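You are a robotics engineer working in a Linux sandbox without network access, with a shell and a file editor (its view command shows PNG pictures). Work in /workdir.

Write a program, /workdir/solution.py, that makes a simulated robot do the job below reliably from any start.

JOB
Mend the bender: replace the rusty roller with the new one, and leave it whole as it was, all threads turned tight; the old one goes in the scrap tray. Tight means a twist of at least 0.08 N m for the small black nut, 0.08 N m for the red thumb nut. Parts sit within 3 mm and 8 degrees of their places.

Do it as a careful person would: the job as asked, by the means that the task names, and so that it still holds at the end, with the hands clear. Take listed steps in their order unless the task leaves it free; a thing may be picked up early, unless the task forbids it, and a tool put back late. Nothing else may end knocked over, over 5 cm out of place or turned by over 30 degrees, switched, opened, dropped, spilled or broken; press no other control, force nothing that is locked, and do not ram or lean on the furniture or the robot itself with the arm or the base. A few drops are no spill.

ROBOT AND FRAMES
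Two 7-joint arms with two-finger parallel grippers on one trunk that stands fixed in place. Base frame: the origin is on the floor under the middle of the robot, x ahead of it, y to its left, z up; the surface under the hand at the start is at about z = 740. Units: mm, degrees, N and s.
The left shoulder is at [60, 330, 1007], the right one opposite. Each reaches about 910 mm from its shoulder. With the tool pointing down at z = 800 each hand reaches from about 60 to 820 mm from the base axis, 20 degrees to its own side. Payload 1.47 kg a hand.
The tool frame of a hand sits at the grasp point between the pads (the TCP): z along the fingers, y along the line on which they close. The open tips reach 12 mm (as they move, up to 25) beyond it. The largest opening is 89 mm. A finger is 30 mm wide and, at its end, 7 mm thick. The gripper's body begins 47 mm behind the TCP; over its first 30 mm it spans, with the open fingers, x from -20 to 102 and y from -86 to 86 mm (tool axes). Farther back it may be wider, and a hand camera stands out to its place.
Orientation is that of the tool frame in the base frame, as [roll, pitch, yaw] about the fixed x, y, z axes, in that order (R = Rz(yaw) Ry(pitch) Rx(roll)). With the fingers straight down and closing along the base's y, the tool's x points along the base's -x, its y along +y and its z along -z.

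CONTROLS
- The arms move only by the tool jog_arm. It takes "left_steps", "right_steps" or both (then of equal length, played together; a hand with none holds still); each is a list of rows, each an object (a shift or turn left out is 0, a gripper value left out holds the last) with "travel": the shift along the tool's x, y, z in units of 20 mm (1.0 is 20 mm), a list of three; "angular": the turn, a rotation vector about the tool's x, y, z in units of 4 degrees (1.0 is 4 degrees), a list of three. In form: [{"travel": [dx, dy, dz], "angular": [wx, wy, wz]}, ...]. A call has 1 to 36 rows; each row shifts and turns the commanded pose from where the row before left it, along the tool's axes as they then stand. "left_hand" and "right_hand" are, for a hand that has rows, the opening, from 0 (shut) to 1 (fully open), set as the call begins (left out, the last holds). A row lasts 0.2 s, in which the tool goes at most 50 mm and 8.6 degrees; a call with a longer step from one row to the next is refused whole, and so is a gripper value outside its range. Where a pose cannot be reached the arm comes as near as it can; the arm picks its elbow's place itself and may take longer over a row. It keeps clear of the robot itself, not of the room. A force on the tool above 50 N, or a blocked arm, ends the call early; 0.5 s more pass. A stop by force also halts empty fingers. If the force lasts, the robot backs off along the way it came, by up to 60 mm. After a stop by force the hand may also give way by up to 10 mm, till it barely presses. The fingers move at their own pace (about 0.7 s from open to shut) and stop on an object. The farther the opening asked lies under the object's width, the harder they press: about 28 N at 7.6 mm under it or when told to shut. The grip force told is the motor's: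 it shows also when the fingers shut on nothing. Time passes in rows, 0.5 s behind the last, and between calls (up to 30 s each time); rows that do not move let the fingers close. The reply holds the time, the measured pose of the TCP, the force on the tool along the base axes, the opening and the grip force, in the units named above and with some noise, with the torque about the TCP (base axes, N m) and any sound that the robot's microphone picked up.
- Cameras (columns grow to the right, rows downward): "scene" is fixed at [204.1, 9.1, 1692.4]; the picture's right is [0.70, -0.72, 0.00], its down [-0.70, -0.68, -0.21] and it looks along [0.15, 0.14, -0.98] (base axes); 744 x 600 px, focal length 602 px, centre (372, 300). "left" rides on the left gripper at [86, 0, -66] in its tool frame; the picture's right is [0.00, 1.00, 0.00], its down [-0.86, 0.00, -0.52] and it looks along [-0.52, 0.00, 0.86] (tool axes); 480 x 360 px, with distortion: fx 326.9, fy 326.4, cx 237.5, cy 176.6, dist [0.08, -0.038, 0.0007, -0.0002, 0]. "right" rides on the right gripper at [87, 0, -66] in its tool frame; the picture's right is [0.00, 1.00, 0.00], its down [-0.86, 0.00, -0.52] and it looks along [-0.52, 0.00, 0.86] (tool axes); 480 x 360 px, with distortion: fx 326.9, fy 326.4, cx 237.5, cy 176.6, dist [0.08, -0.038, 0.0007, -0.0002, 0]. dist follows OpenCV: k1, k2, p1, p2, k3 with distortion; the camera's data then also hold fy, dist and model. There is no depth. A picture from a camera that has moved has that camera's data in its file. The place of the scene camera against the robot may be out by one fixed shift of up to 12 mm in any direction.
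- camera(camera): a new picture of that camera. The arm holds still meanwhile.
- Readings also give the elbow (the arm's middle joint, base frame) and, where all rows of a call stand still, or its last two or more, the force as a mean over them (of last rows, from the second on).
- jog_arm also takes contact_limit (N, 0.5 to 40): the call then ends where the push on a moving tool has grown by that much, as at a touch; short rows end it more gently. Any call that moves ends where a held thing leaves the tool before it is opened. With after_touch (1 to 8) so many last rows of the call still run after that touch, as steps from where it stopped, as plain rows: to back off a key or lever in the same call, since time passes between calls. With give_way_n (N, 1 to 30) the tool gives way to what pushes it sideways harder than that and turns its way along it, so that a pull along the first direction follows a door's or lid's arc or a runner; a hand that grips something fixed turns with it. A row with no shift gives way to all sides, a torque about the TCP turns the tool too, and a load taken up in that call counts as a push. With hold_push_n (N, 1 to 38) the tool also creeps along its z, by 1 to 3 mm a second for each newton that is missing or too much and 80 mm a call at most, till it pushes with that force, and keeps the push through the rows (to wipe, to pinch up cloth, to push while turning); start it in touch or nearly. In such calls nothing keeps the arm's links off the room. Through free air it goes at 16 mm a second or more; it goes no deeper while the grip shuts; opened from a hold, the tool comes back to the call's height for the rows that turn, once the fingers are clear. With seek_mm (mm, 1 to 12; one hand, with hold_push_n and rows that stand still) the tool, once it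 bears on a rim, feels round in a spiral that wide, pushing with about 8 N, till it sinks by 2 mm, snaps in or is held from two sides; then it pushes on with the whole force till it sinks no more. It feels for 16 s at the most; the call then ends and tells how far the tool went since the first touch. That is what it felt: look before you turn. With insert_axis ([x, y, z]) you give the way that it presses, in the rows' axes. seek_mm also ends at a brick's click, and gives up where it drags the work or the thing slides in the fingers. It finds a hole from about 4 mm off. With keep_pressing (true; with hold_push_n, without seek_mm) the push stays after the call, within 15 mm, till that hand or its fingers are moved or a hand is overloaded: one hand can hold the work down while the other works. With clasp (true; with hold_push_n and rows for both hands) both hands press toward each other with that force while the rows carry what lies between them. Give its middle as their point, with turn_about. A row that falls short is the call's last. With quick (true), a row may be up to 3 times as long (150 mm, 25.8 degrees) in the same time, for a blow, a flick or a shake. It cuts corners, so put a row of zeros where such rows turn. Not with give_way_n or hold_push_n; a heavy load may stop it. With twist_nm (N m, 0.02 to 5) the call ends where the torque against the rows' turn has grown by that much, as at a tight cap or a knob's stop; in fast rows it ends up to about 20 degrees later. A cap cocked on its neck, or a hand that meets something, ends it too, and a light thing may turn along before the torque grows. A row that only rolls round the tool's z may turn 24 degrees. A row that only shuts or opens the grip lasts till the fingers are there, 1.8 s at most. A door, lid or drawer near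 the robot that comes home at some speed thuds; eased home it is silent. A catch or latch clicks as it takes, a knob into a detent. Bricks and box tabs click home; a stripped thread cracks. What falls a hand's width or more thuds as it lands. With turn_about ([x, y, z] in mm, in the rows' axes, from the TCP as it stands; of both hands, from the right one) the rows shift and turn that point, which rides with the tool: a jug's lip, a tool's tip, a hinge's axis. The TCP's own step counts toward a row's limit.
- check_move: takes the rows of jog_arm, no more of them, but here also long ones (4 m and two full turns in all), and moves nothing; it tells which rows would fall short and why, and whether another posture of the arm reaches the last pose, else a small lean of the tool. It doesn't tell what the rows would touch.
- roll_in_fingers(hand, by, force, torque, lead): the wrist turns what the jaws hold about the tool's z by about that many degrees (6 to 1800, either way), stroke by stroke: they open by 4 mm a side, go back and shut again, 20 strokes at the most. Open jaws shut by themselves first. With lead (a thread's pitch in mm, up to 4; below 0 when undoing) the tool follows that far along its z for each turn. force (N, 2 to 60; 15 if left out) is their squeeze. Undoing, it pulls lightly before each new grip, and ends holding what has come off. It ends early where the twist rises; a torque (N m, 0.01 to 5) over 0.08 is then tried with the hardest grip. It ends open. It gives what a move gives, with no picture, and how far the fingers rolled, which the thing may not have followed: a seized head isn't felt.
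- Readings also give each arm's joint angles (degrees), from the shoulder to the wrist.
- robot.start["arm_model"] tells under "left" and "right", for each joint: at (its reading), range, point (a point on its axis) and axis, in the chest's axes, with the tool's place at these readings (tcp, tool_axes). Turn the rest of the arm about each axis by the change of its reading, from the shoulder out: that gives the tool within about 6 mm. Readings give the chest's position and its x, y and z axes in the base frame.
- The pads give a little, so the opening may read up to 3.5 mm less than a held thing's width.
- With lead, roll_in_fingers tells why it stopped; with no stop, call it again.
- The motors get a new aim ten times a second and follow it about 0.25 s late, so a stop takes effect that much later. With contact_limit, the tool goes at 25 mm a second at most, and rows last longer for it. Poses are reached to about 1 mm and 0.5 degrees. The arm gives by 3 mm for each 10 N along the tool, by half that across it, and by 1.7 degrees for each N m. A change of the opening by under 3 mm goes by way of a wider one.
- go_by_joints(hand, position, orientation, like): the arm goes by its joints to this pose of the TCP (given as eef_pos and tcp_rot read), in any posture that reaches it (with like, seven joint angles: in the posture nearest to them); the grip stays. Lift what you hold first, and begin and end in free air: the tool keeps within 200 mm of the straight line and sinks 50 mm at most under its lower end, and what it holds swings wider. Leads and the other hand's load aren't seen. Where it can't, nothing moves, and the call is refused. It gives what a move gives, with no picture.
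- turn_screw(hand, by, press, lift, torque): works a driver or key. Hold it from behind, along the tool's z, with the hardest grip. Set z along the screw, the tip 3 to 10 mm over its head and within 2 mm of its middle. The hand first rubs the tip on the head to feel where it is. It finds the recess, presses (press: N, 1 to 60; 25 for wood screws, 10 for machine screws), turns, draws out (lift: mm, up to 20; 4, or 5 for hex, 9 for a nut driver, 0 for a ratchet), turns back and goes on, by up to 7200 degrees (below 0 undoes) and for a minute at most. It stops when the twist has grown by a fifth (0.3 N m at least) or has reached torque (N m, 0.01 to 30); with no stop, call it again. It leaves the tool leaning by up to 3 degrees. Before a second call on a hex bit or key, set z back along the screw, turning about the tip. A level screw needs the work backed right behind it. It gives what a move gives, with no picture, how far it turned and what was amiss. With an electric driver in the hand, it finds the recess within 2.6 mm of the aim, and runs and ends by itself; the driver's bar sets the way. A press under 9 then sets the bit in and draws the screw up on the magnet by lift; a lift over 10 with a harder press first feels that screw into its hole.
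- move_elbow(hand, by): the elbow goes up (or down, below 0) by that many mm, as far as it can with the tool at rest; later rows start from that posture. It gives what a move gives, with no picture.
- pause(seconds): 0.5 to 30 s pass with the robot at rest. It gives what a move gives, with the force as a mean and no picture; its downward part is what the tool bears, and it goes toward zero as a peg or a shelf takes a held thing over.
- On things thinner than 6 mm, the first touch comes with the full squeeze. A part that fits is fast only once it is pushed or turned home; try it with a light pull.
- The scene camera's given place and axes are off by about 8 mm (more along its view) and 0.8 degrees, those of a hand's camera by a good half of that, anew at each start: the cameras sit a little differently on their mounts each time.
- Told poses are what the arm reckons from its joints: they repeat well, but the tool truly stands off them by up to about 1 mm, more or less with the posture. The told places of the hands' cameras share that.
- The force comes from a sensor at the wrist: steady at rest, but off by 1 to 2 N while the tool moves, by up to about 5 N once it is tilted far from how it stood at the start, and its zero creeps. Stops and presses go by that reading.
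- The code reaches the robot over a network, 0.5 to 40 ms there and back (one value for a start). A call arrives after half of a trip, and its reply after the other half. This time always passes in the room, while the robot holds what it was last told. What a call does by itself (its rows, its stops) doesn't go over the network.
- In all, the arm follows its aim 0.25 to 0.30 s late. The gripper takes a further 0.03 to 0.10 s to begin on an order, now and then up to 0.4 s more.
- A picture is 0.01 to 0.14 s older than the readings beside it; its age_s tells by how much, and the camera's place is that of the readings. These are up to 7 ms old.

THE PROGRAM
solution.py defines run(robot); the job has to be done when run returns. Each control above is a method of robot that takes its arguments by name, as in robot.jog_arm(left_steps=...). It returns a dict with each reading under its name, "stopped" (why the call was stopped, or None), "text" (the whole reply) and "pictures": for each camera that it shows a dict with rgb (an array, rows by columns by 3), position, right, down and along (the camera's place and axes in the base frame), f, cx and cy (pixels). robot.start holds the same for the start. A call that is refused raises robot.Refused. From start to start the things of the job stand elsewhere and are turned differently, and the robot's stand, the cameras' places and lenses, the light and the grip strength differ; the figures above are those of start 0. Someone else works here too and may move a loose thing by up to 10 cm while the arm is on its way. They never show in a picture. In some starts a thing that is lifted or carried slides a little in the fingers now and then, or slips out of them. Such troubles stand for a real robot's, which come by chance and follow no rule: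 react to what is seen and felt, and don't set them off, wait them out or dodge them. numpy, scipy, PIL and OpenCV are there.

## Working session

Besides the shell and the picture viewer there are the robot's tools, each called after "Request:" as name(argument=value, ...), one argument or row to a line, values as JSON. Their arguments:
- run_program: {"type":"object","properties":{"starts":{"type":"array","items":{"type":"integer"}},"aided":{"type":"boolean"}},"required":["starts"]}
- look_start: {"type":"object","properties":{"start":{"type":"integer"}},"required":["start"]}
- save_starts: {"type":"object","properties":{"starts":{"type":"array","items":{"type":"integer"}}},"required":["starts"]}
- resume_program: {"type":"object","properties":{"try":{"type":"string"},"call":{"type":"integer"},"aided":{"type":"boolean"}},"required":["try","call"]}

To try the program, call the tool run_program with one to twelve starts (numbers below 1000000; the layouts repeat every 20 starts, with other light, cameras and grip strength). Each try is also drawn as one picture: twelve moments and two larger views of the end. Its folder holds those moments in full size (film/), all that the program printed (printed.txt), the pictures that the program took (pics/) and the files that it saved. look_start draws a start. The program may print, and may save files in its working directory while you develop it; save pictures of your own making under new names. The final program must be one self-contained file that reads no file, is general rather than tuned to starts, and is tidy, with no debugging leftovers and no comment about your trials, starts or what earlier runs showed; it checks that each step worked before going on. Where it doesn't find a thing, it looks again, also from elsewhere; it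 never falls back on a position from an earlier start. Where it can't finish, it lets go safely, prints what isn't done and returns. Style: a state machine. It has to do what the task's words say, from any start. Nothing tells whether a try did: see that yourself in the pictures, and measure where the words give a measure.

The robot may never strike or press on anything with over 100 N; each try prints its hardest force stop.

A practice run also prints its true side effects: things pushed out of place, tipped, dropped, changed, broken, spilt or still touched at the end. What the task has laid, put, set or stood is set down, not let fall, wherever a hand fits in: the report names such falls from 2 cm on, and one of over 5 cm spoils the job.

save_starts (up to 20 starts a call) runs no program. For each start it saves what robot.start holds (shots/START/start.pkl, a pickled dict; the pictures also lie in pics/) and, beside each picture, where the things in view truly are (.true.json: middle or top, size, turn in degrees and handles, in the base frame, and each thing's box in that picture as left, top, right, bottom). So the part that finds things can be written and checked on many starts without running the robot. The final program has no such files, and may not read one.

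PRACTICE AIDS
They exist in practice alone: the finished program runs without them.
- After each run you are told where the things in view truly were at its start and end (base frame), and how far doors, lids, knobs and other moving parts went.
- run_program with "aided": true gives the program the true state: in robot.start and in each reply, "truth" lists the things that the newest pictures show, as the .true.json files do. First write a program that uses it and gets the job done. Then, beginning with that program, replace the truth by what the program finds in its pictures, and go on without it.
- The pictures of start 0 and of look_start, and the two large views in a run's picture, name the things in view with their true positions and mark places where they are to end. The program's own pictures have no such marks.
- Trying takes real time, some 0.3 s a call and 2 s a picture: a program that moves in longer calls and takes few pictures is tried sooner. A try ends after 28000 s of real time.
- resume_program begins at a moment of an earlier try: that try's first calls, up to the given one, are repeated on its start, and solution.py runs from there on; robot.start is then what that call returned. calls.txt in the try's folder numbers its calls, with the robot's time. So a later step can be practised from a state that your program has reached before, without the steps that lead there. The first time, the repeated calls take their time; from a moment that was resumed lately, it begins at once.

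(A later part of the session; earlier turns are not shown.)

```bash
cd /workdir && ls && ls src dev runs && wc -l src/*.py && cat src/a_head.py src/b_shapes.py
```

```text
all.txt
dev
pics
runs
shots
solution.py
src
start0
v
dev:
base.py
base2.py
base3.py
cam.py
data.py
dims.py
e1.py
e10.py
e11.py
e2.py
e3.py
e4.py
e5.py
e6.py
e7.py
e8.py
e9.py
fk.py
lib.py
m014.pkl
sheet.py
t1.py
t2.py
t3.py
t4.py
t5.py

runs:
002_start0
003_start0
004_start0
005_start0
006_start0
007_start0
008_start0
009_start0
010_start0
011_start0
012_start0
013_start0
013_start1
013_start13
013_start3
014_start0
014_start1
014_start11
014_start13
014_start15
014_start2
014_start3
014_start4
014_start6
014_start8

src:
a_head.py
b_shapes.py
c_view.py
d_fit.py
   73 src/a_head.py
  119 src/b_shapes.py
  133 src/c_view.py
  185 src/d_fit.py
  510 total
"""Mend the fret wire bender: swap the rusty roller for the new one and build it up again.

The right arm does the work and its hand camera does the looking; the left arm is parked.
Lengths are in mm, angles in degrees, poses are 4 x 4 matrices in the base frame.
"""
import math
from dataclasses import dataclass, field

import cv2
import numpy as np
from scipy import ndimage
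from scipy.optimize import least_squares
from scipy.spatial.transform import Rotation


# ---------------------------------------------------------------- geometry

def turn(axis, angle):
    return Rotation.from_euler(axis, angle, degrees=True).as_matrix()


def pose_of(place, rotation=np.eye(3)):
    pose = np.eye(4)
    pose[:3, :3], pose[:3, 3] = rotation, place
    return pose


def upright(x, y, z, yaw=0.0):
    return pose_of([x, y, z], turn('z', yaw))


def carry(pose, points):
    return np.asarray(points, float) @ pose[:3, :3].T + pose[:3, 3]


def nudged(pose, step):
    """The pose shifted by step[:3] and turned by step[3:], both in its own axes."""
    return pose @ pose_of(step[:3], Rotation.from_rotvec(step[3:], degrees=True).as_matrix())


def shifted(pose, shift):
    return pose_of(pose[:3, 3] + shift, pose[:3, :3])


def raised(pose, rise):
    return shifted(pose, [0, 0, rise])


def yaw_of(pose):
    return math.degrees(math.atan2(pose[1, 0], pose[0, 0]))


def tilt_of(pose):
    return math.degrees(math.acos(np.clip(pose[2, 2], -1, 1)))


def wrap(angle, period=360.0):
    return (angle + period / 2) % period - period / 2


def heading(angle):
    return np.array([math.cos(math.radians(angle)), math.sin(math.radians(angle)), 0.0])


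def hand_axes(yaw, lean=0.0):
    """Fingers down; at yaw 0 the camera is on the robot's side, and lean tips them towards it."""
    return turn('z', yaw) @ np.diag([-1.0, 1.0, -1.0]) @ turn('y', lean)


def gap(a, b):
    """Level distance between two points."""
    return math.hypot(a[0] - b[0], a[1] - b[1])


# ---------------------------------------------------------------- shapes

class Block:
    """An upright prism with rounded corners; a hole only adds its rims to a shape's edges."""

    def __init__(self, half_x, half_y, corner, low, high, x=0.0, y=0.0, hole=False):
        self.core = np.array([half_x - corner, half_y - corner])
        self.middle, self.corner = np.array([x, y], float), corner
        self.low, self.high, self.hole = low, high, hole
        spacing = float(np.clip((half_x + half_y) / 12, 1.0, 4.0))
        count = max(2, round(math.pi / 2 * corner / spacing))
        points, normals = [], []
        for side, sign in enumerate([(1, 1), (-1, 1), (-1, -1), (1, -1)]):
            outward, along = heading(90 * side)[:2], heading(90 * side + 90)[:2]
            half = self.core[(side + 1) % 2]
            for at in np.linspace(-half, half, round(2 * half / spacing) + 2)[1:-1]:
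                points.append(outward * (self.core[side % 2] + corner) + along * at)
                normals.append(outward)
            for angle in 90 * (side + (np.arange(count) + 0.5) / count):
                points.append(self.core * sign + corner * heading(angle)[:2])
                normals.append(heading(angle)[:2])
        self.outline, self.normals = np.array(points) + self.middle, np.array(normals)
        self.levels = np.linspace(low, high, max(1, round((high - low) / spacing)) + 2)[1:-1]

    def distance(self, points):
        """Signed distance of points from the block's skin."""
        q = np.abs(points[..., :2] - self.middle) - self.core
        side = np.linalg.norm(np.maximum(q, 0), axis=-1) + np.minimum(q.max(-1), 0) - self.corner
        return np.maximum(side, np.maximum(self.low - points[..., 2], points[..., 2] - self.high))

    def edges(self, eye):
        """Points on the rims and on the two contour lines seen from eye, with their tangents."""
        tangents = np.c_[-self.normals[:, 1], self.normals[:, 0], np.zeros(len(self.normals))]
        points = [np.c_[self.outline, np.full(len(self.outline), z)] for z in {self.low, self.high}]
        ways = [tangents] * len(points)
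        facing = ((eye[:2] - self.outline) * self.normals).sum(1)
        for i in np.flatnonzero(facing * np.roll(facing, -1) < 0) if not self.hole else []:
            j = (i + 1) % len(facing)
            share = facing[i] / (facing[i] - facing[j])
            at = self.outline[i] * (1 - share) + self.outline[j] * share
            points.append(np.c_[np.tile(at, (len(self.levels), 1)), self.levels])
            ways.append(np.tile([0.0, 0.0, 1.0], (len(self.levels), 1)))
        return np.vstack(points), np.vstack(ways)


def disc(radius, low, high, x=0.0, y=0.0, hole=False):
    return Block(radius, radius, radius, low, high, x, y, hole)


@dataclass(eq=False)
class Thing:
    """A thing of the job. Its own axes have their origin in its foot, on the axis of its hole."""
    name: str
    colour: str
    blocks: list
    period: float = 0.0        # it looks the same after a turn by this much; 0 if it is round
    width: float = 0.0         # between the pads
    hold: tuple = (0.0, 0.0)   # where the fingertips go: along its x, and over its foot
    seat: float = 0.0          # height of its foot over the table when it is home on the post
    place: str = 'lost'        # post, hand, loose, tray or lost
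    pose: np.ndarray = None

    @property
    def body(self):
        return self.blocks, self.pose

    @property
    def height(self):
        return max(block.high for block in self.blocks)

    @property
    def middle(self):
        """The middle of its lowest block, in its own axes."""
        return np.r_[self.blocks[0].middle, self.blocks[0].high / 2]


PLATE_TOP = 20.0
POST_TOP = 79.0
THREAD_START = 73.2
TRAY_FLOOR = 4.0
GUIDES = [(22.95, -32.95), (22.95, 32.95)]
GUIDE_NUT_FOOT, GUIDE_NUT_TOP = 34.5, 43.3


def make_bender():
    blocks = [Block(52.6, 83.5, 3, 0, PLATE_TOP, 3.5)]
    for x, y in GUIDES:
        blocks += [disc(15.7, 20.3, 33.9, x, y), disc(7.6, GUIDE_NUT_FOOT, GUIDE_NUT_TOP, x, y),
                   disc(2.2, 42.8, 42.8, x, y, hole=True)]
    blocks += [disc(3.9, PLATE_TOP, 66), disc(2.7, 66, POST_TOP)]
    return Thing('bender', 'green', blocks, period=360)


def make_tray():
    return Thing('scrap tray', 'yellow', [Block(55, 55, 8, 0, 28)], period=90)


def make_roller(name, colour):
    blocks = [disc(19.7, 0, 13.8), disc(11.95, 13.8, 26.1), Block(6.9, 6.9, 0.3, 26.1, 35.7),
              disc(4.05, 0, 35.7, hole=True)]
    return Thing(name, colour, blocks, period=90, width=14.0, hold=(0, 27.5), seat=20.0)


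def make_crank():
    blocks = [Block(48.2, 12.7, 12.6, 0, 10, 35), disc(8.6, 10, 38, 70),
              Block(7.4, 7.4, 0.3, 0, 10, hole=True)]
    return Thing('crank', 'pale', blocks, period=360, width=25.8, hold=(20, 2.0), seat=46.3)


def make_spacer():
    blocks = [disc(10.8, 0, 9.8), disc(4.1, 0, 9.8, hole=True)]
    return Thing('white spacer', 'pale', blocks, width=21.5, hold=(0, 2.5), seat=56.7)


def make_nut():
    blocks = [disc(13.65, 0, 12.5), disc(3.0, 0, 12.5, hole=True)]
    return Thing('red thumb nut', 'red', blocks, width=27.3, hold=(0, 2.5), seat=67.4)
```

```bash
cd /workdir && cat src/c_view.py src/d_fit.py
```

```text
# ---------------------------------------------------------------- seeing

SIGHT_STEPS = np.geomspace(0.8, 110.0, 26)
FINGER_HULLS = np.array([[[16, -0.5, 1], [16, 8, 1], [16, -0.5, -45], [16, 11, -45]],
                         [[16, 2, -16], [16, 15, -16], [20, 4, -70], [20, 32, -70]]])


def tip_reach(opening):
    """How far the fingertips stand beyond the TCP."""
    return float(np.interp(opening, [0, 20, 40, 60, 75, 89], [24.2, 25.0, 23.7, 20.8, 17.0, 11.8]))


def hues(rgb):
    """Redness, blueness and lightness of a picture, on a scale of logarithms."""
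    level = np.log(cv2.GaussianBlur(np.asarray(rgb, np.float32), (0, 0), 1) + 8)
    return np.stack([level[..., 0] - level[..., 1], level[..., 2] - level[..., 1], level.mean(-1)], -1)


def wood_hue(rgb):
    """The commonest warm hue in a picture from above the table."""
    pairs = hues(rgb)[..., :2].reshape(-1, 2)
    counts, reds, blues = np.histogram2d(*pairs.T, bins=40, range=[(0.05, 0.85), (-0.9, -0.1)])
    i, j = np.unravel_index(ndimage.gaussian_filter(counts, 1).argmax(), counts.shape)
    return np.array([reds[i:i + 2].mean(), blues[j:j + 2].mean()])


class View:
    """One picture of the hand camera. Its mount, a pose in the camera's axes, corrects the told place."""

    def __init__(self, picture, hand, opening, mount, wood):
        self.rgb = np.asarray(picture['rgb'], np.float32)
        self.smooth = cv2.GaussianBlur(self.rgb, (0, 0), 0.6)
        axes = np.c_[picture['right'], picture['down'], picture['along']]
        self.told = pose_of(picture['position'], Rotation.from_matrix(axes).as_matrix())
        self.focus = np.array([picture['f'], picture.get('fy', picture['f'])])
        self.centre = np.array([picture['cx'], picture['cy']])
        self.lens = np.array(picture.get('dist', np.zeros(5)), float)
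        self.hand, self.mount = hand, mount
        self.clear = np.zeros(self.rgb.shape[:2], np.uint8)
        self.clear[4:-4, 4:-4] = 1
        for side in (-1, 1):
            for hull in FINGER_HULLS:
                corners = (hull + [0, opening / 2, tip_reach(opening)]) * [1, side, 1]
                corners = self.project(carry(hand, np.vstack([corners, corners * [-1, 1, 1]])))
                cv2.fillConvexPoly(self.clear, cv2.convexHull(corners.round().astype(np.int32)), 0)
        self.masks = self.colours(wood)

    @property
    def camera(self):
        return self.told @ self.mount

    def project(self, points, camera=None):
        camera = self.camera if camera is None else camera
        local = (points - camera[:3, 3]) @ camera[:3, :3]
        x, y = np.moveaxis(np.clip(local[..., :2] / np.maximum(local[..., 2:], 1), -1.2, 1.2), -1, 0)
        k1, k2, p1, p2, k3 = self.lens
        rr = x * x + y * y
        bulge = 1 + rr * (k1 + rr * (k2 + rr * k3))
        u = x * bulge + 2 * p1 * x * y + p2 * (rr + 2 * x * x)
        v = y * bulge + 2 * p2 * x * y + p1 * (rr + 2 * y * y)
        return np.stack([u, v], -1) * self.focus + self.centre

    def sample(self, image, pixels):
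        pixels = np.asarray(pixels, np.float32)
        return cv2.remap(image, pixels[..., 0], pixels[..., 1], cv2.INTER_LINEAR,
                         borderMode=cv2.BORDER_REPLICATE)

    def colours(self, wood):
        """Masks by colour, judged against the hue of the table's wood."""
        redness, blueness, light = np.moveaxis(hues(self.rgb), -1, 0)
        redness, blueness = redness - wood[0], blueness - wood[1]
        woody = (redness > -0.12) & (redness < 0.16) & (blueness > -0.14) & (blueness < 0.1)
        light = light - np.median(light[woody] if woody.sum() > 500 else light)
        lit = light > -1.35
        masks = {'bare': woody & (light > -0.65),
                 'green': (redness < -0.27) & (blueness < 0.17) & (blueness > -0.3) & lit,
                 'yellow': blueness < -0.33,
                 'red': (redness > 0.33) & (blueness > 0.06),
                 'rust': (redness > 0.15) & (redness < 0.5) & (np.abs(blueness) < 0.14) & (light < -0.2),
                 'pale': (redness < 0.03) & (redness > -0.45) & (blueness > 0.13) & (blueness < 0.55) & lit}
        return {name: (mask * self.clear).astype(np.float32) for name, mask in masks.items()}

    def shows(self, pixels):
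        height, width = self.clear.shape
        u, v = np.moveaxis(pixels.round().astype(int), -1, 0)
        return self.clear[np.clip(v, 0, height - 1), np.clip(u, 0, width - 1)] > 0


def hidden(points, eye, bodies):
    """Which points the bodies, pairs of blocks and pose, hide from the eye."""
    sight = eye - points
    sight /= np.linalg.norm(sight, axis=1, keepdims=True)
    trail = points[:, None] + sight[:, None] * SIGHT_STEPS[:, None]
    covered = np.zeros(len(points), bool)
    for blocks, pose in bodies:
        local = carry(np.linalg.inv(pose), trail)
        for block in blocks:
            if not block.hole:
                covered |= (block.distance(local) < -0.25).any(1)
    return covered


def outline_in(view, blocks, pose, others=()):
    """The edge points of a body that a view shows: in the body's axes, as pixels, and their normals."""
    eye = view.camera[:3, 3]
    edges = [block.edges(carry(np.linalg.inv(pose), eye)) for block in blocks]
    local, ways = (np.vstack(part) for part in zip(*edges))
    points = carry(pose, local)
    pixels = view.project(points)
    along = view.project(carry(pose, local + 0.1 * ways)) - pixels
    keep = view.shows(pixels)
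    keep[keep] = ~hidden(points[keep], eye, [(blocks, pose), *others])
    along = along[keep] / np.maximum(np.linalg.norm(along[keep], axis=1, keepdims=True), 1e-9)
    return local[keep], pixels[keep], along[:, ::-1] * [1, -1]


def edges_near(view, pixels, normals, reach):
    """Along each normal, the offset in pixels of the best edge within reach, and its strength."""
    offsets = np.arange(-reach - 1, reach + 1.01, 0.5)
    across = pixels[:, None] + normals[:, None] * offsets[:, None]
    sideways = (normals[:, ::-1] * [1, -1])[:, None]
    profile = sum(view.sample(view.smooth, across + side * sideways) for side in (-1.2, 0, 1.2)) / 3
    slope = np.linalg.norm(profile[:, 2:] - profile[:, :-2], axis=2)
    slope *= 8 / np.sqrt(profile.mean((1, 2))[:, None] + 4)
    left, here, right = slope[:, :-2], slope[:, 1:-1], slope[:, 2:]
    offsets = offsets[2:-2]
    merit = np.sqrt(here) * ((here >= left) & (here > right)) / (1 + (offsets / reach) ** 2)
    rows, best = np.arange(len(pixels)), merit.argmax(1)
    a, b, c = left[rows, best], here[rows, best], right[rows, best]
    offset = offsets[best] + np.clip(0.25 * (c - a) / np.maximum(2 * b - a - c, 1e-6), -0.5, 0.5)
    return offset, b * (merit[rows, best] > 0)


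MOUNT_SLACK = np.array([5.0, 5.0, 5.0, 0.4, 0.4, 0.4])
ARM_SLACK = 0.35
CLEAR_EDGE = 7.0


def fit(views, blocks, pose, slack, others=(), reaches=(4, 2.5, 1.5), calibrate=False):
    """Move a body till its outline lies on the edges in the views.

    slack tells how far it may plausibly be off along and about its own axes, 0 holding it fast.
    With calibrate the camera's mount is solved for too, and set in the views.
    Returns the pose and the share of the outline that lies on an edge.
    """
    count = len(views)
    spread = np.r_[slack, MOUNT_SLACK * calibrate, np.full(3 * count, ARM_SLACK * (count > 1))]
    free = np.flatnonzero(spread)
    state = np.zeros(len(spread))
    state[6:12] = np.r_[views[0].mount[:3, 3],
                        Rotation.from_matrix(views[0].mount[:3, :3]).as_rotvec(degrees=True)]

    def placed(state, index):
        return shifted(nudged(pose, state[:6]), state[12 + 3 * index:15 + 3 * index])

    def misses(state, index, local, targets, normals):
        camera = views[index].told @ nudged(np.eye(4), state[6:12])
        pixels = views[index].project(carry(placed(state, index), local), camera)
        return ((pixels - targets) * normals).sum(1)

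    hits = []
    for reach in reaches:
        matches = []
        for index, view in enumerate(views):
            local, pixels, normals = outline_in(view, blocks, placed(state, index), others)
            if len(local):
                offset, strength = edges_near(view, pixels, normals, reach)
                matches.append(((index, local, pixels + normals * offset[:, None], normals), strength))
        for _ in range(3):
            stiffness = np.diag(spread[free] ** -2.0)
            pull = -stiffness @ state[free]
            hits = []
            for match, strength in matches:
                miss = misses(state, *match)
                slopes = np.zeros((len(miss), len(free)))
                for column, entry in enumerate(free):
                    if entry < 12 or (entry - 12) // 3 == match[0]:
                        moved = state + 0.01 * (np.arange(len(state)) == entry)
                        slopes[:, column] = (misses(moved, *match) - miss) / 0.01
                weight = np.minimum(strength / 20, 1) ** 2 / (1 + (3 * miss / reach) ** 2)
                stiffness += slopes.T @ (slopes * weight[:, None])
                pull -= slopes.T @ (miss * weight)
                hits.extend((np.abs(miss) < 0.8) & (strength > CLEAR_EDGE))
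            state[free] += np.linalg.solve(stiffness, pull)
        if calibrate:
            for view in views:
                view.mount = nudged(np.eye(4), state[6:12])
    return nudged(pose, state[:6]), float(np.sum(hits)) / max(len(hits), 30)


def best_shift(view, pixels, normals, radius):
    """The shift in pixels that lays an outline best on the picture's edges, and how well it then lies."""
    if len(pixels) < 12:
        return np.zeros(2), 0.0
    every = max(1, len(pixels) // 160)
    pixels, normals = pixels[::every], normals[::every]
    steps = np.arange(-radius, radius + 1.0)
    shifts = np.stack(np.meshgrid(steps, steps), -1).reshape(-1, 2)
    at = pixels + shifts[:, None]
    before, after = view.sample(view.smooth, at - normals), view.sample(view.smooth, at + normals)
    slope = np.linalg.norm(after - before, axis=2) * 8 / np.sqrt((before + after).mean(2) / 2 + 4)
    merit = (slope / (slope + 25)).mean(1)
    return shifts[merit.argmax()], float(merit.max())


def slide_onto_edges(view, blocks, pose, leeway, others=()):
    """Slide a body sideways, by up to leeway, to where it fits best. Returns the pose and its merit."""
    local, pixels, normals = outline_in(view, blocks, pose, others)
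    if len(local) < 12:
        return pose, 0.0
    middle = carry(pose, local.mean(0))
    scale = (view.project(middle + np.eye(3)[:2]) - view.project(middle)).T
    radius = int(np.clip(leeway * np.linalg.norm(scale, 2), 1, 22))
    shift, merit = best_shift(view, pixels, normals, radius)
    return shifted(pose, np.r_[np.linalg.lstsq(scale, shift, rcond=None)[0], 0]), merit


def colour_share(view, thing, pose, others=()):
    """How much of the top of a thing's lowest block has the thing's colour."""
    block = thing.blocks[0]
    ring = block.outline - block.normals * min(3.0, block.corner / 3 + 2)
    points = carry(pose, np.c_[ring, np.full(len(ring), block.high)])
    pixels = view.project(points)
    keep = view.shows(pixels) & ~hidden(points, view.camera[:3, 3], others)
    if keep.sum() < 6:
        return 0.0
    return float(view.sample(view.masks[thing.colour], pixels[keep][None]).mean())


def settle(view, thing, pose, leeway, turns=(0,), others=(), slack=None):
    """Fit a thing that stands near pose, trying the given turns about its middle. Returns pose and score."""
    if slack is None:
        slack = [3, 3, 0, 0, 0, 4 if thing.period else 0]

    def spun(pose, angle):
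        return pose @ upright(*thing.middle, angle) @ pose_of(-thing.middle)

    if thing.period == 90 and len(thing.blocks) > 1:
        pose, _ = slide_onto_edges(view, thing.blocks[:2] + thing.blocks[3:], pose, leeway, others)
        pose, _ = fit([view], thing.blocks[:2] + thing.blocks[3:], pose, [3, 3, 0, 0, 0, 0],
                      [(thing.blocks[2:3], pose), *others], (2.5, 1.5))
        options = [spun(pose, angle) for angle in range(-45, 45, 3)]
        pose = max(options, key=lambda option: best_shift(
            view, *outline_in(view, thing.blocks[2:3], option, others)[1:], 0)[1])
    else:
        options = [slide_onto_edges(view, thing.blocks, spun(pose, angle), leeway, others) for angle in turns]
        pose = max(options, key=lambda option: option[1])[0]
    pose, share = fit([view], thing.blocks, pose, slack, others, (2.5, 1.5, 1.5))
    return pose, share * min(1.0, colour_share(view, thing, pose, others) / 0.6)


class Ground:
    """A level square of the room as a grid, onto which pictures are laid."""

    def __init__(self, middle, half, cell):
        steps = np.arange(-half, half + cell / 2, cell)
        self.points = np.stack(np.meshgrid(middle[0] + steps, middle[1] + steps, indexing='ij'), -1)
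        self.cell = cell

    def lay(self, view, level, image):
        pixels = view.project(np.dstack([self.points, np.full(self.points.shape[:2], level)]))
        return view.sample(image, pixels) * view.shows(pixels)

    def at(self, grid, points):
        index = np.round((np.asarray(points)[..., :2] - self.points[0, 0]) / self.cell).astype(int)
        index = np.clip(index, 0, len(grid) - 1)
        return grid[index[..., 0], index[..., 1]]

    def distance_to(self, mask):
        return ndimage.distance_transform_edt(~mask) * self.cell if mask.any() else np.full(mask.shape, 1e3)

    def large_patches(self, mask, size):
        """The convex hulls of those patches of a mask that are longer than size."""
        hulls = np.zeros(mask.shape, np.uint8)
        for contour in cv2.findContours(mask.astype(np.uint8), cv2.RETR_EXTERNAL, cv2.CHAIN_APPROX_SIMPLE)[0]:
            sides = np.array(cv2.minAreaRect(contour)[1]) * self.cell
            if sides.max() > size and sides.min() > size / 3:
                cv2.fillConvexPoly(hulls, cv2.convexHull(contour), 1)
        return hulls > 0


def likely_places(view, thing, level, near, within, count=5):
    """Upright poses at which a patch of the thing's colour and size shows, the likeliest first."""
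    block = thing.blocks[0]
    size = block.core.max() + block.corner
    ground = Ground(near, within + size + 10, max(1.5, size / 20, within / 200))
    patch = ground.lay(view, level + block.high, view.masks[thing.colour])
    steps = np.arange(-math.ceil(1.5 * size / ground.cell + 8), 0) * ground.cell
    steps = np.r_[steps, 0, -steps[::-1]]
    around = np.stack(np.meshgrid(steps, steps, [block.high / 2], indexing='ij'), -1)[:, :, 0]
    yaws = np.arange(0, 180, 10) if block.core.max() > 0 else [0]
    merits = []
    for yaw in yaws:
        beyond = block.distance(around @ turn('z', yaw) + np.r_[block.middle, 0])
        inner, outer = beyond < 0, (beyond > 4) & (beyond < 12)
        merits.append(cv2.filter2D(patch, -1, inner / inner.sum() - outer / outer.sum(),
                                   borderType=cv2.BORDER_CONSTANT))
    merit, which = np.max(merits, 0), np.argmax(merits, 0)
    merit[np.linalg.norm(ground.points - near[:2], axis=2) > within] = 0
    poses = []
    while len(poses) < count and merit.max() > 0.22:
        cell = np.unravel_index(merit.argmax(), merit.shape)
        at = ground.points[cell]
        poses.append(upright(*at, level, yaws[which[cell]]) @ pose_of(np.r_[-block.middle, 0]))
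        merit[np.linalg.norm(ground.points - at, axis=2) < size] = 0
    return poses


def sightings(view, thing, level, near, within, others=()):
    """Poses of a thing standing at that level, with their scores, the best first."""
    turns = [0]
    if thing.blocks[0].core.max() > 0:
        turns = [side + angle for side in range(0, int(thing.period), 180) for angle in (-6, -3, 0, 3, 6)]
    found = [settle(view, thing, pose, 7, turns, others)
             for pose in likely_places(view, thing, level, near, within)]
    return sorted(found, key=lambda sighting: -sighting[1])
```

```bash
cd /workdir && cat dev/base3.py dev/lib.py dev/data.py dev/fk.py dev/dims.py dev/t5.py
```

```text
import math, time, pickle, builtins
_f = open('out.txt', 'w')
def print(*a): builtins.print(*a, file=_f, flush=True)
import numpy as np
import cv2
from scipy.spatial.transform import Rotation as Rot

def rot_of(rpy):
    return Rot.from_euler('xyz', rpy, degrees=True).as_matrix()
def down(yaw=0.0, lean=0.0):
    return Rot.from_euler('z', yaw, degrees=True).as_matrix() @ np.diag([-1., 1., -1.]) @ Rot.from_euler('y', lean, degrees=True).as_matrix()
class Arm:
    def __init__(s, dev, h):
        s.d = dev; s.h = h
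        s.cp, s.cR = s.pose()
        s.yaw = math.degrees(math.atan2(-s.cR[0, 1], s.cR[1, 1])); s.lean = 0.
    def get(s, k): return s.d.last[s.h + '_' + k]
    def pose(s): return np.array(s.get('eef_pos'), float), rot_of(s.get('tcp_rot'))
    def sync(s): s.cp, s.cR = s.pose()
    def mv(s, p=None, yaw=None, lean=None, grip=None, step=42., turn=7.5, still=0, tag='', **kw):
        p = s.cp if p is None else np.array(p, float)
        yaw = s.yaw if yaw is None else yaw; lean = s.lean if lean is None else lean
        n = max(1, math.ceil(max(np.linalg.norm(p - s.cp) / step, math.hypot(yaw - s.yaw, lean - s.lean) / turn)))
        rows = []; q, Q = s.cp, s.cR
        for i in range(1, n + 1):
            t = i / n
            q1 = s.cp + (p - s.cp) * t; Q1 = down(s.yaw + (yaw - s.yaw) * t, s.lean + (lean - s.lean) * t)
            rows.append({'travel': (Q.T @ (q1 - q) / 20).tolist(), 'angular': (Rot.from_matrix(Q.T @ Q1).as_rotvec(degrees=True) / 4).tolist()})
            q, Q = q1, Q1
        rows += [{}] * still
        while rows:
            a = {s.h + '_steps': rows[:36]}
            if grip is not None: a[s.h + '_hand'] = grip / 88.8
            s.d.call('jog_arm', **a, **kw); rows = rows[36:]
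            if s.d.last['stopped']: break
        s.yaw, s.lean = yaw, lean
        if s.d.last['stopped'] or np.linalg.norm(s.pose()[0] - p) > 2.5 or kw: s.sync()
        else: s.cp, s.cR = q, Q
        s.brief('mv %s %s %.0f %.0f' % (tag, np.round(p, 1), yaw, lean))
    def elbow(s, by):
        s.d.call('move_elbow', hand=s.h, by=by); s.brief('elbow')
    def grip(s, mm):
        s.d.call('jog_arm', **{s.h + '_steps': [{}], s.h + '_hand': mm / 88.8}); s.brief('grip %s' % mm)
    def brief(s, tag):
        L = s.d.last
        extra = [l for l in L['text'].split('\n') if 'leant' in l or 'ound' in l or 'short' in l]
        print(s.h[0], tag, 't', L['time_s'], s.get('eef_pos'), s.get('tcp_rot'), 'F', s.get('force'), 'M', s.get('moment'), 'op', s.get('opening'), 'J', s.get('joint angles'), 'E', s.get('elbow'), (L['stopped'] or '')[:150], extra or '')
    def view(s, target, dist, yaw, lean=0., tag='', **kw):
        R = down(yaw, lean)
        cam = np.array([86., 0, -66]) + dist * np.array([-0.5165, 0, 0.8562])
        s.mv(np.array(target) - R @ cam, yaw, lean, still=2, **kw)
        return s.d.pic(s.h, tag)
class Dev:
    def __init__(s, robot):
        s.r = robot; s.last = robot.start; s.log = []; s.T = {}
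        s.note(robot.start)
        s.L = Arm(s, 'left'); s.R = Arm(s, 'right')
    def note(s, r):
        for t in r.get('truth', []):
            o = s.T.get(t['name'])
            if o and 'centre' in t and 'yaw' in t and 'blue' not in t['name'] and 'black' not in t['name'] and 'brass' not in t['name'] and (o['centre'] != t['centre'] or abs(o['yaw'] - t['yaw']) > 1 or o['tilt'] != t['tilt']):
                print('   TRUTH', t['name'], t['centre'], t['yaw'], t['tilt'], t['foot_top_z'])
            s.T[t['name']] = t
    def call(s, name, **kw):
        s.last = getattr(s.r, name)(**kw); s.note(s.last); return s.last
    def pic(s, c, tag=''):
        r = s.r.camera(camera=c); s.note(r)
        s.log.append((tag, c, r, {k: v for k, v in s.last.items() if k != 'pictures'}))
        return r['pictures'][c]
    def save(s): pickle.dump(s.log, open('log.pkl', 'wb'))
    def at(s, n): return np.array(s.T[n]['centre'], float)
import glob,sys
sys.path.insert(0,'/workdir/dev')
from data import *
def src(*names):
    fs=sorted(glob.glob('/workdir/src/*.py'))
    return ''.join(open(f).read() for f in fs if not names or f.split('/')[-1][0] in names)
def draw(view,pix,box=None,scale=3,col=(0,255,255),size=None):
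    import cv2
    im=view.rgb.astype(np.uint8)
    x0,y0,x1,y1=box if box is not None else (0,0,480,360)
    im=cv2.copyMakeBorder(im,200,200,200,200,0)[y0+200:y1+200,x0+200:x1+200]
    im=cv2.resize(im,None,fx=scale,fy=scale,interpolation=cv2.INTER_CUBIC)
    for u,v in pix:
        cv2.circle(im,(int(round(((u-x0+.5)*scale-.5)*8)),int(round(((v-y0+.5)*scale-.5)*8))),6,col,-1,cv2.LINE_AA,3)
    return im
import pickle,glob,numpy as np
from PIL import Image, ImageDraw
def load(run): return pickle.load(open(f'{run}/log.pkl','rb'))
def pics(pattern,tag,nth=0):
    out=[]
    for run in sorted(glob.glob(pattern)):
        L=[e for e in load(run) if e[0]==tag]
        if len(L)>nth:
            t,c,r,last=L[nth]; out.append((run,r['pictures'][c],r.get('truth',[]),last))
    return out
def grid(ims,cols,scale=1.,out='v/sheet.png',names=None):
    ims=[Image.fromarray(np.ascontiguousarray(i).astype(np.uint8)).convert('RGB') for i in ims]
    w,h=int(ims[0].size[0]*scale),int(ims[0].size[1]*scale)
    W=Image.new('RGB',(w*cols,h*((len(ims)+cols-1)//cols)))
    for i,im in enumerate(ims):
        im=im.resize((w,h),Image.LANCZOS)
        if names: ImageDraw.Draw(im).text((3,3),str(names[i]),fill=(0,255,255))
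        W.paste(im,((i%cols)*w,(i//cols)*h))
    W.save(out)
import numpy as np
from scipy.spatial.transform import Rotation as Rot
def forward(model, chest, q):
    R, t = np.eye(3), np.array(chest, float)
    pts = []
    for a, p, d in zip(model['axis'], model['point'], np.subtract(q, model['at'])):
        pts.append(R @ p + t)
        S = Rot.from_rotvec(np.multiply(a, d), degrees=True).as_matrix()
        t = t + R @ (p - S @ p); R = R @ S
    return R @ model['tcp'] + t, R @ np.array(model['tool_axes']).T, np.array(pts)
from lib import *
exec(src('a','b','c','d'))
np.set_printoptions(precision=2,suppress=True,linewidth=200)
def mkview(e,mount=np.eye(4),wood=(.31,-.38)):
    t,c,r,l=e
    hand=pose_of(l['right_eef_pos'],Rotation.from_euler('xyz',l['right_tcp_rot'],degrees=True).as_matrix())
    v=View(r['pictures'][c],hand,l['right_opening'],mount,wood); v.tag=t; v.truth={q['name']:q for q in r.get('truth',[])}
    return v
def post(run):
    for t,c,r,l in load(run):
        for q in r.get('truth',[]):
            if q['name']=='red thumb nut': return q['centre'][:2]
def bender():
    B=[Block(52.6,83.6,3,0,19,3.5,0)]
    for y in(-33,33): B+=[disc(15.5,20,34,23,y),disc(7.5,35,44,23,y),disc(3,44,44,23,y,True)]
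    for x in(-38,45.5):
        for y in(-73,73): B+=[disc(3.5,20.5,20.5,x,y,True)]
    return B+[disc(19.5,20,34),disc(11.5,34,46),disc(10.5,56.5,66.5),disc(13.5,67,80),disc(3,80,80,hole=True)]
CRANK=[Block(13,48,13,44,54,0,-35),disc(8,54,86,0,-70)]

def calib(V,B,p,O):
    L,pix,n=outline_in(V[0],B,p,O); d,_=best_shift(V[0],pix,n,20)
    for v in V: v.mount=pose_of([-d[0]*230/327,-d[1]*230/327,0])
    p,q=fit(V,B,p,[5,5,0,0,0,3],O,(8,6,4,3,2,1.5),True)
    return V[0].mount,p,q
def rv(m): return Rotation.from_matrix(m[:3,:3]).as_rotvec(degrees=True)
def showmask(v,im,scale):
    c=cv2.resize(v.clear,None,fx=scale,fy=scale,interpolation=cv2.INTER_NEAREST); im[cv2.morphologyEx(c,cv2.MORPH_GRADIENT,np.ones((2,2)))>0]=(255,0,255); return im
def allpts(v,B,p):
    eye=carry(np.linalg.inv(p),v.camera[:3,3]); e=[b.edges(eye) for b in B]
    return np.vstack([a for a,b in e])
def fitdims(make,x,obs,sig=0.7,reach=2):
    """obs: list of (view,pose,others)"""
    x=np.array(x,float); B=make(x); Bs=[make(x+1e-3*(np.arange(len(x))==i)) for i in range(len(x))]
    H=np.eye(len(x))/sig**2; g=np.zeros(len(x))
    for v,p,O in obs:
        L,pix,n=outline_in(v,B,p,O)
        if not len(L): continue
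        A=allpts(v,B,p); idx=[np.abs(A-l).sum(1).argmin() for l in L]
        off,st=edges_near(v,pix,n,reach); w=np.minimum(st/20,1)**2/(1+(3*off/reach)**2)
        J=np.zeros((len(L),len(x)))
        for i,b in enumerate(Bs):
            A2=allpts(v,b,p)
            if len(A2)==len(A):
                d=A2[idx]-L; d[np.abs(d).max(1)>0.02]=0
                J[:,i]=((v.project(carry(p,L+d))-pix)*n).sum(1)/1e-3
        H+=J.T@(J*w[:,None]); g+=J.T@(off*w)
    return x+np.linalg.solve(H,g)
exec(open('dev/dims.py').read())
import time
M=pickle.load(open('dev/m014.pkl','rb'))
bn,tr,ro=make_bender(),make_tray(),make_roller('new roller','pale')
def fmt(S,t,per): return ' '.join('(%.1f,%.1f,%.0f q%.2f)'%(*(p[:2,3]-t[:2]),wrap(yaw_of(p)-t[2],per),q) for p,q in S[:3])
for run,(m,pb) in M.items():
    E=[e for e in load(run) if e[1]=='right']; wood=wood_hue(E[0][2]['pictures']['right']['rgb']); print(run[-7:],wood)
    t0=time.time(); v=mkview(E[0],np.eye(4),wood)
    print('  bender',fmt(sightings(v,bn,740,np.array([450,0]),400),np.r_[post(run),0],360),'%.1fs'%(time.time()-t0))
    for e in E:
        v=mkview(e,m,wood); t0=time.time()
        if e[0] in('survey2','tray') and 'scrap tray' in v.truth:
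            t=v.truth['scrap tray']; print('  tray',e[0],fmt(sightings(v,tr,740,pb[:2,3],400),np.r_[t['centre'][:2],t['yaw']],90),'%.1fs'%(time.time()-t0))
        if e[0] in('survey1','new nearer') and 'new roller' in v.truth:
            t=v.truth['new roller']; print('  new',e[0],fmt(sightings(v,ro,740,pb[:2,3],350),np.r_[t['centre'][:2],t['yaw']],90),'%.1fs'%(time.time()-t0))
```

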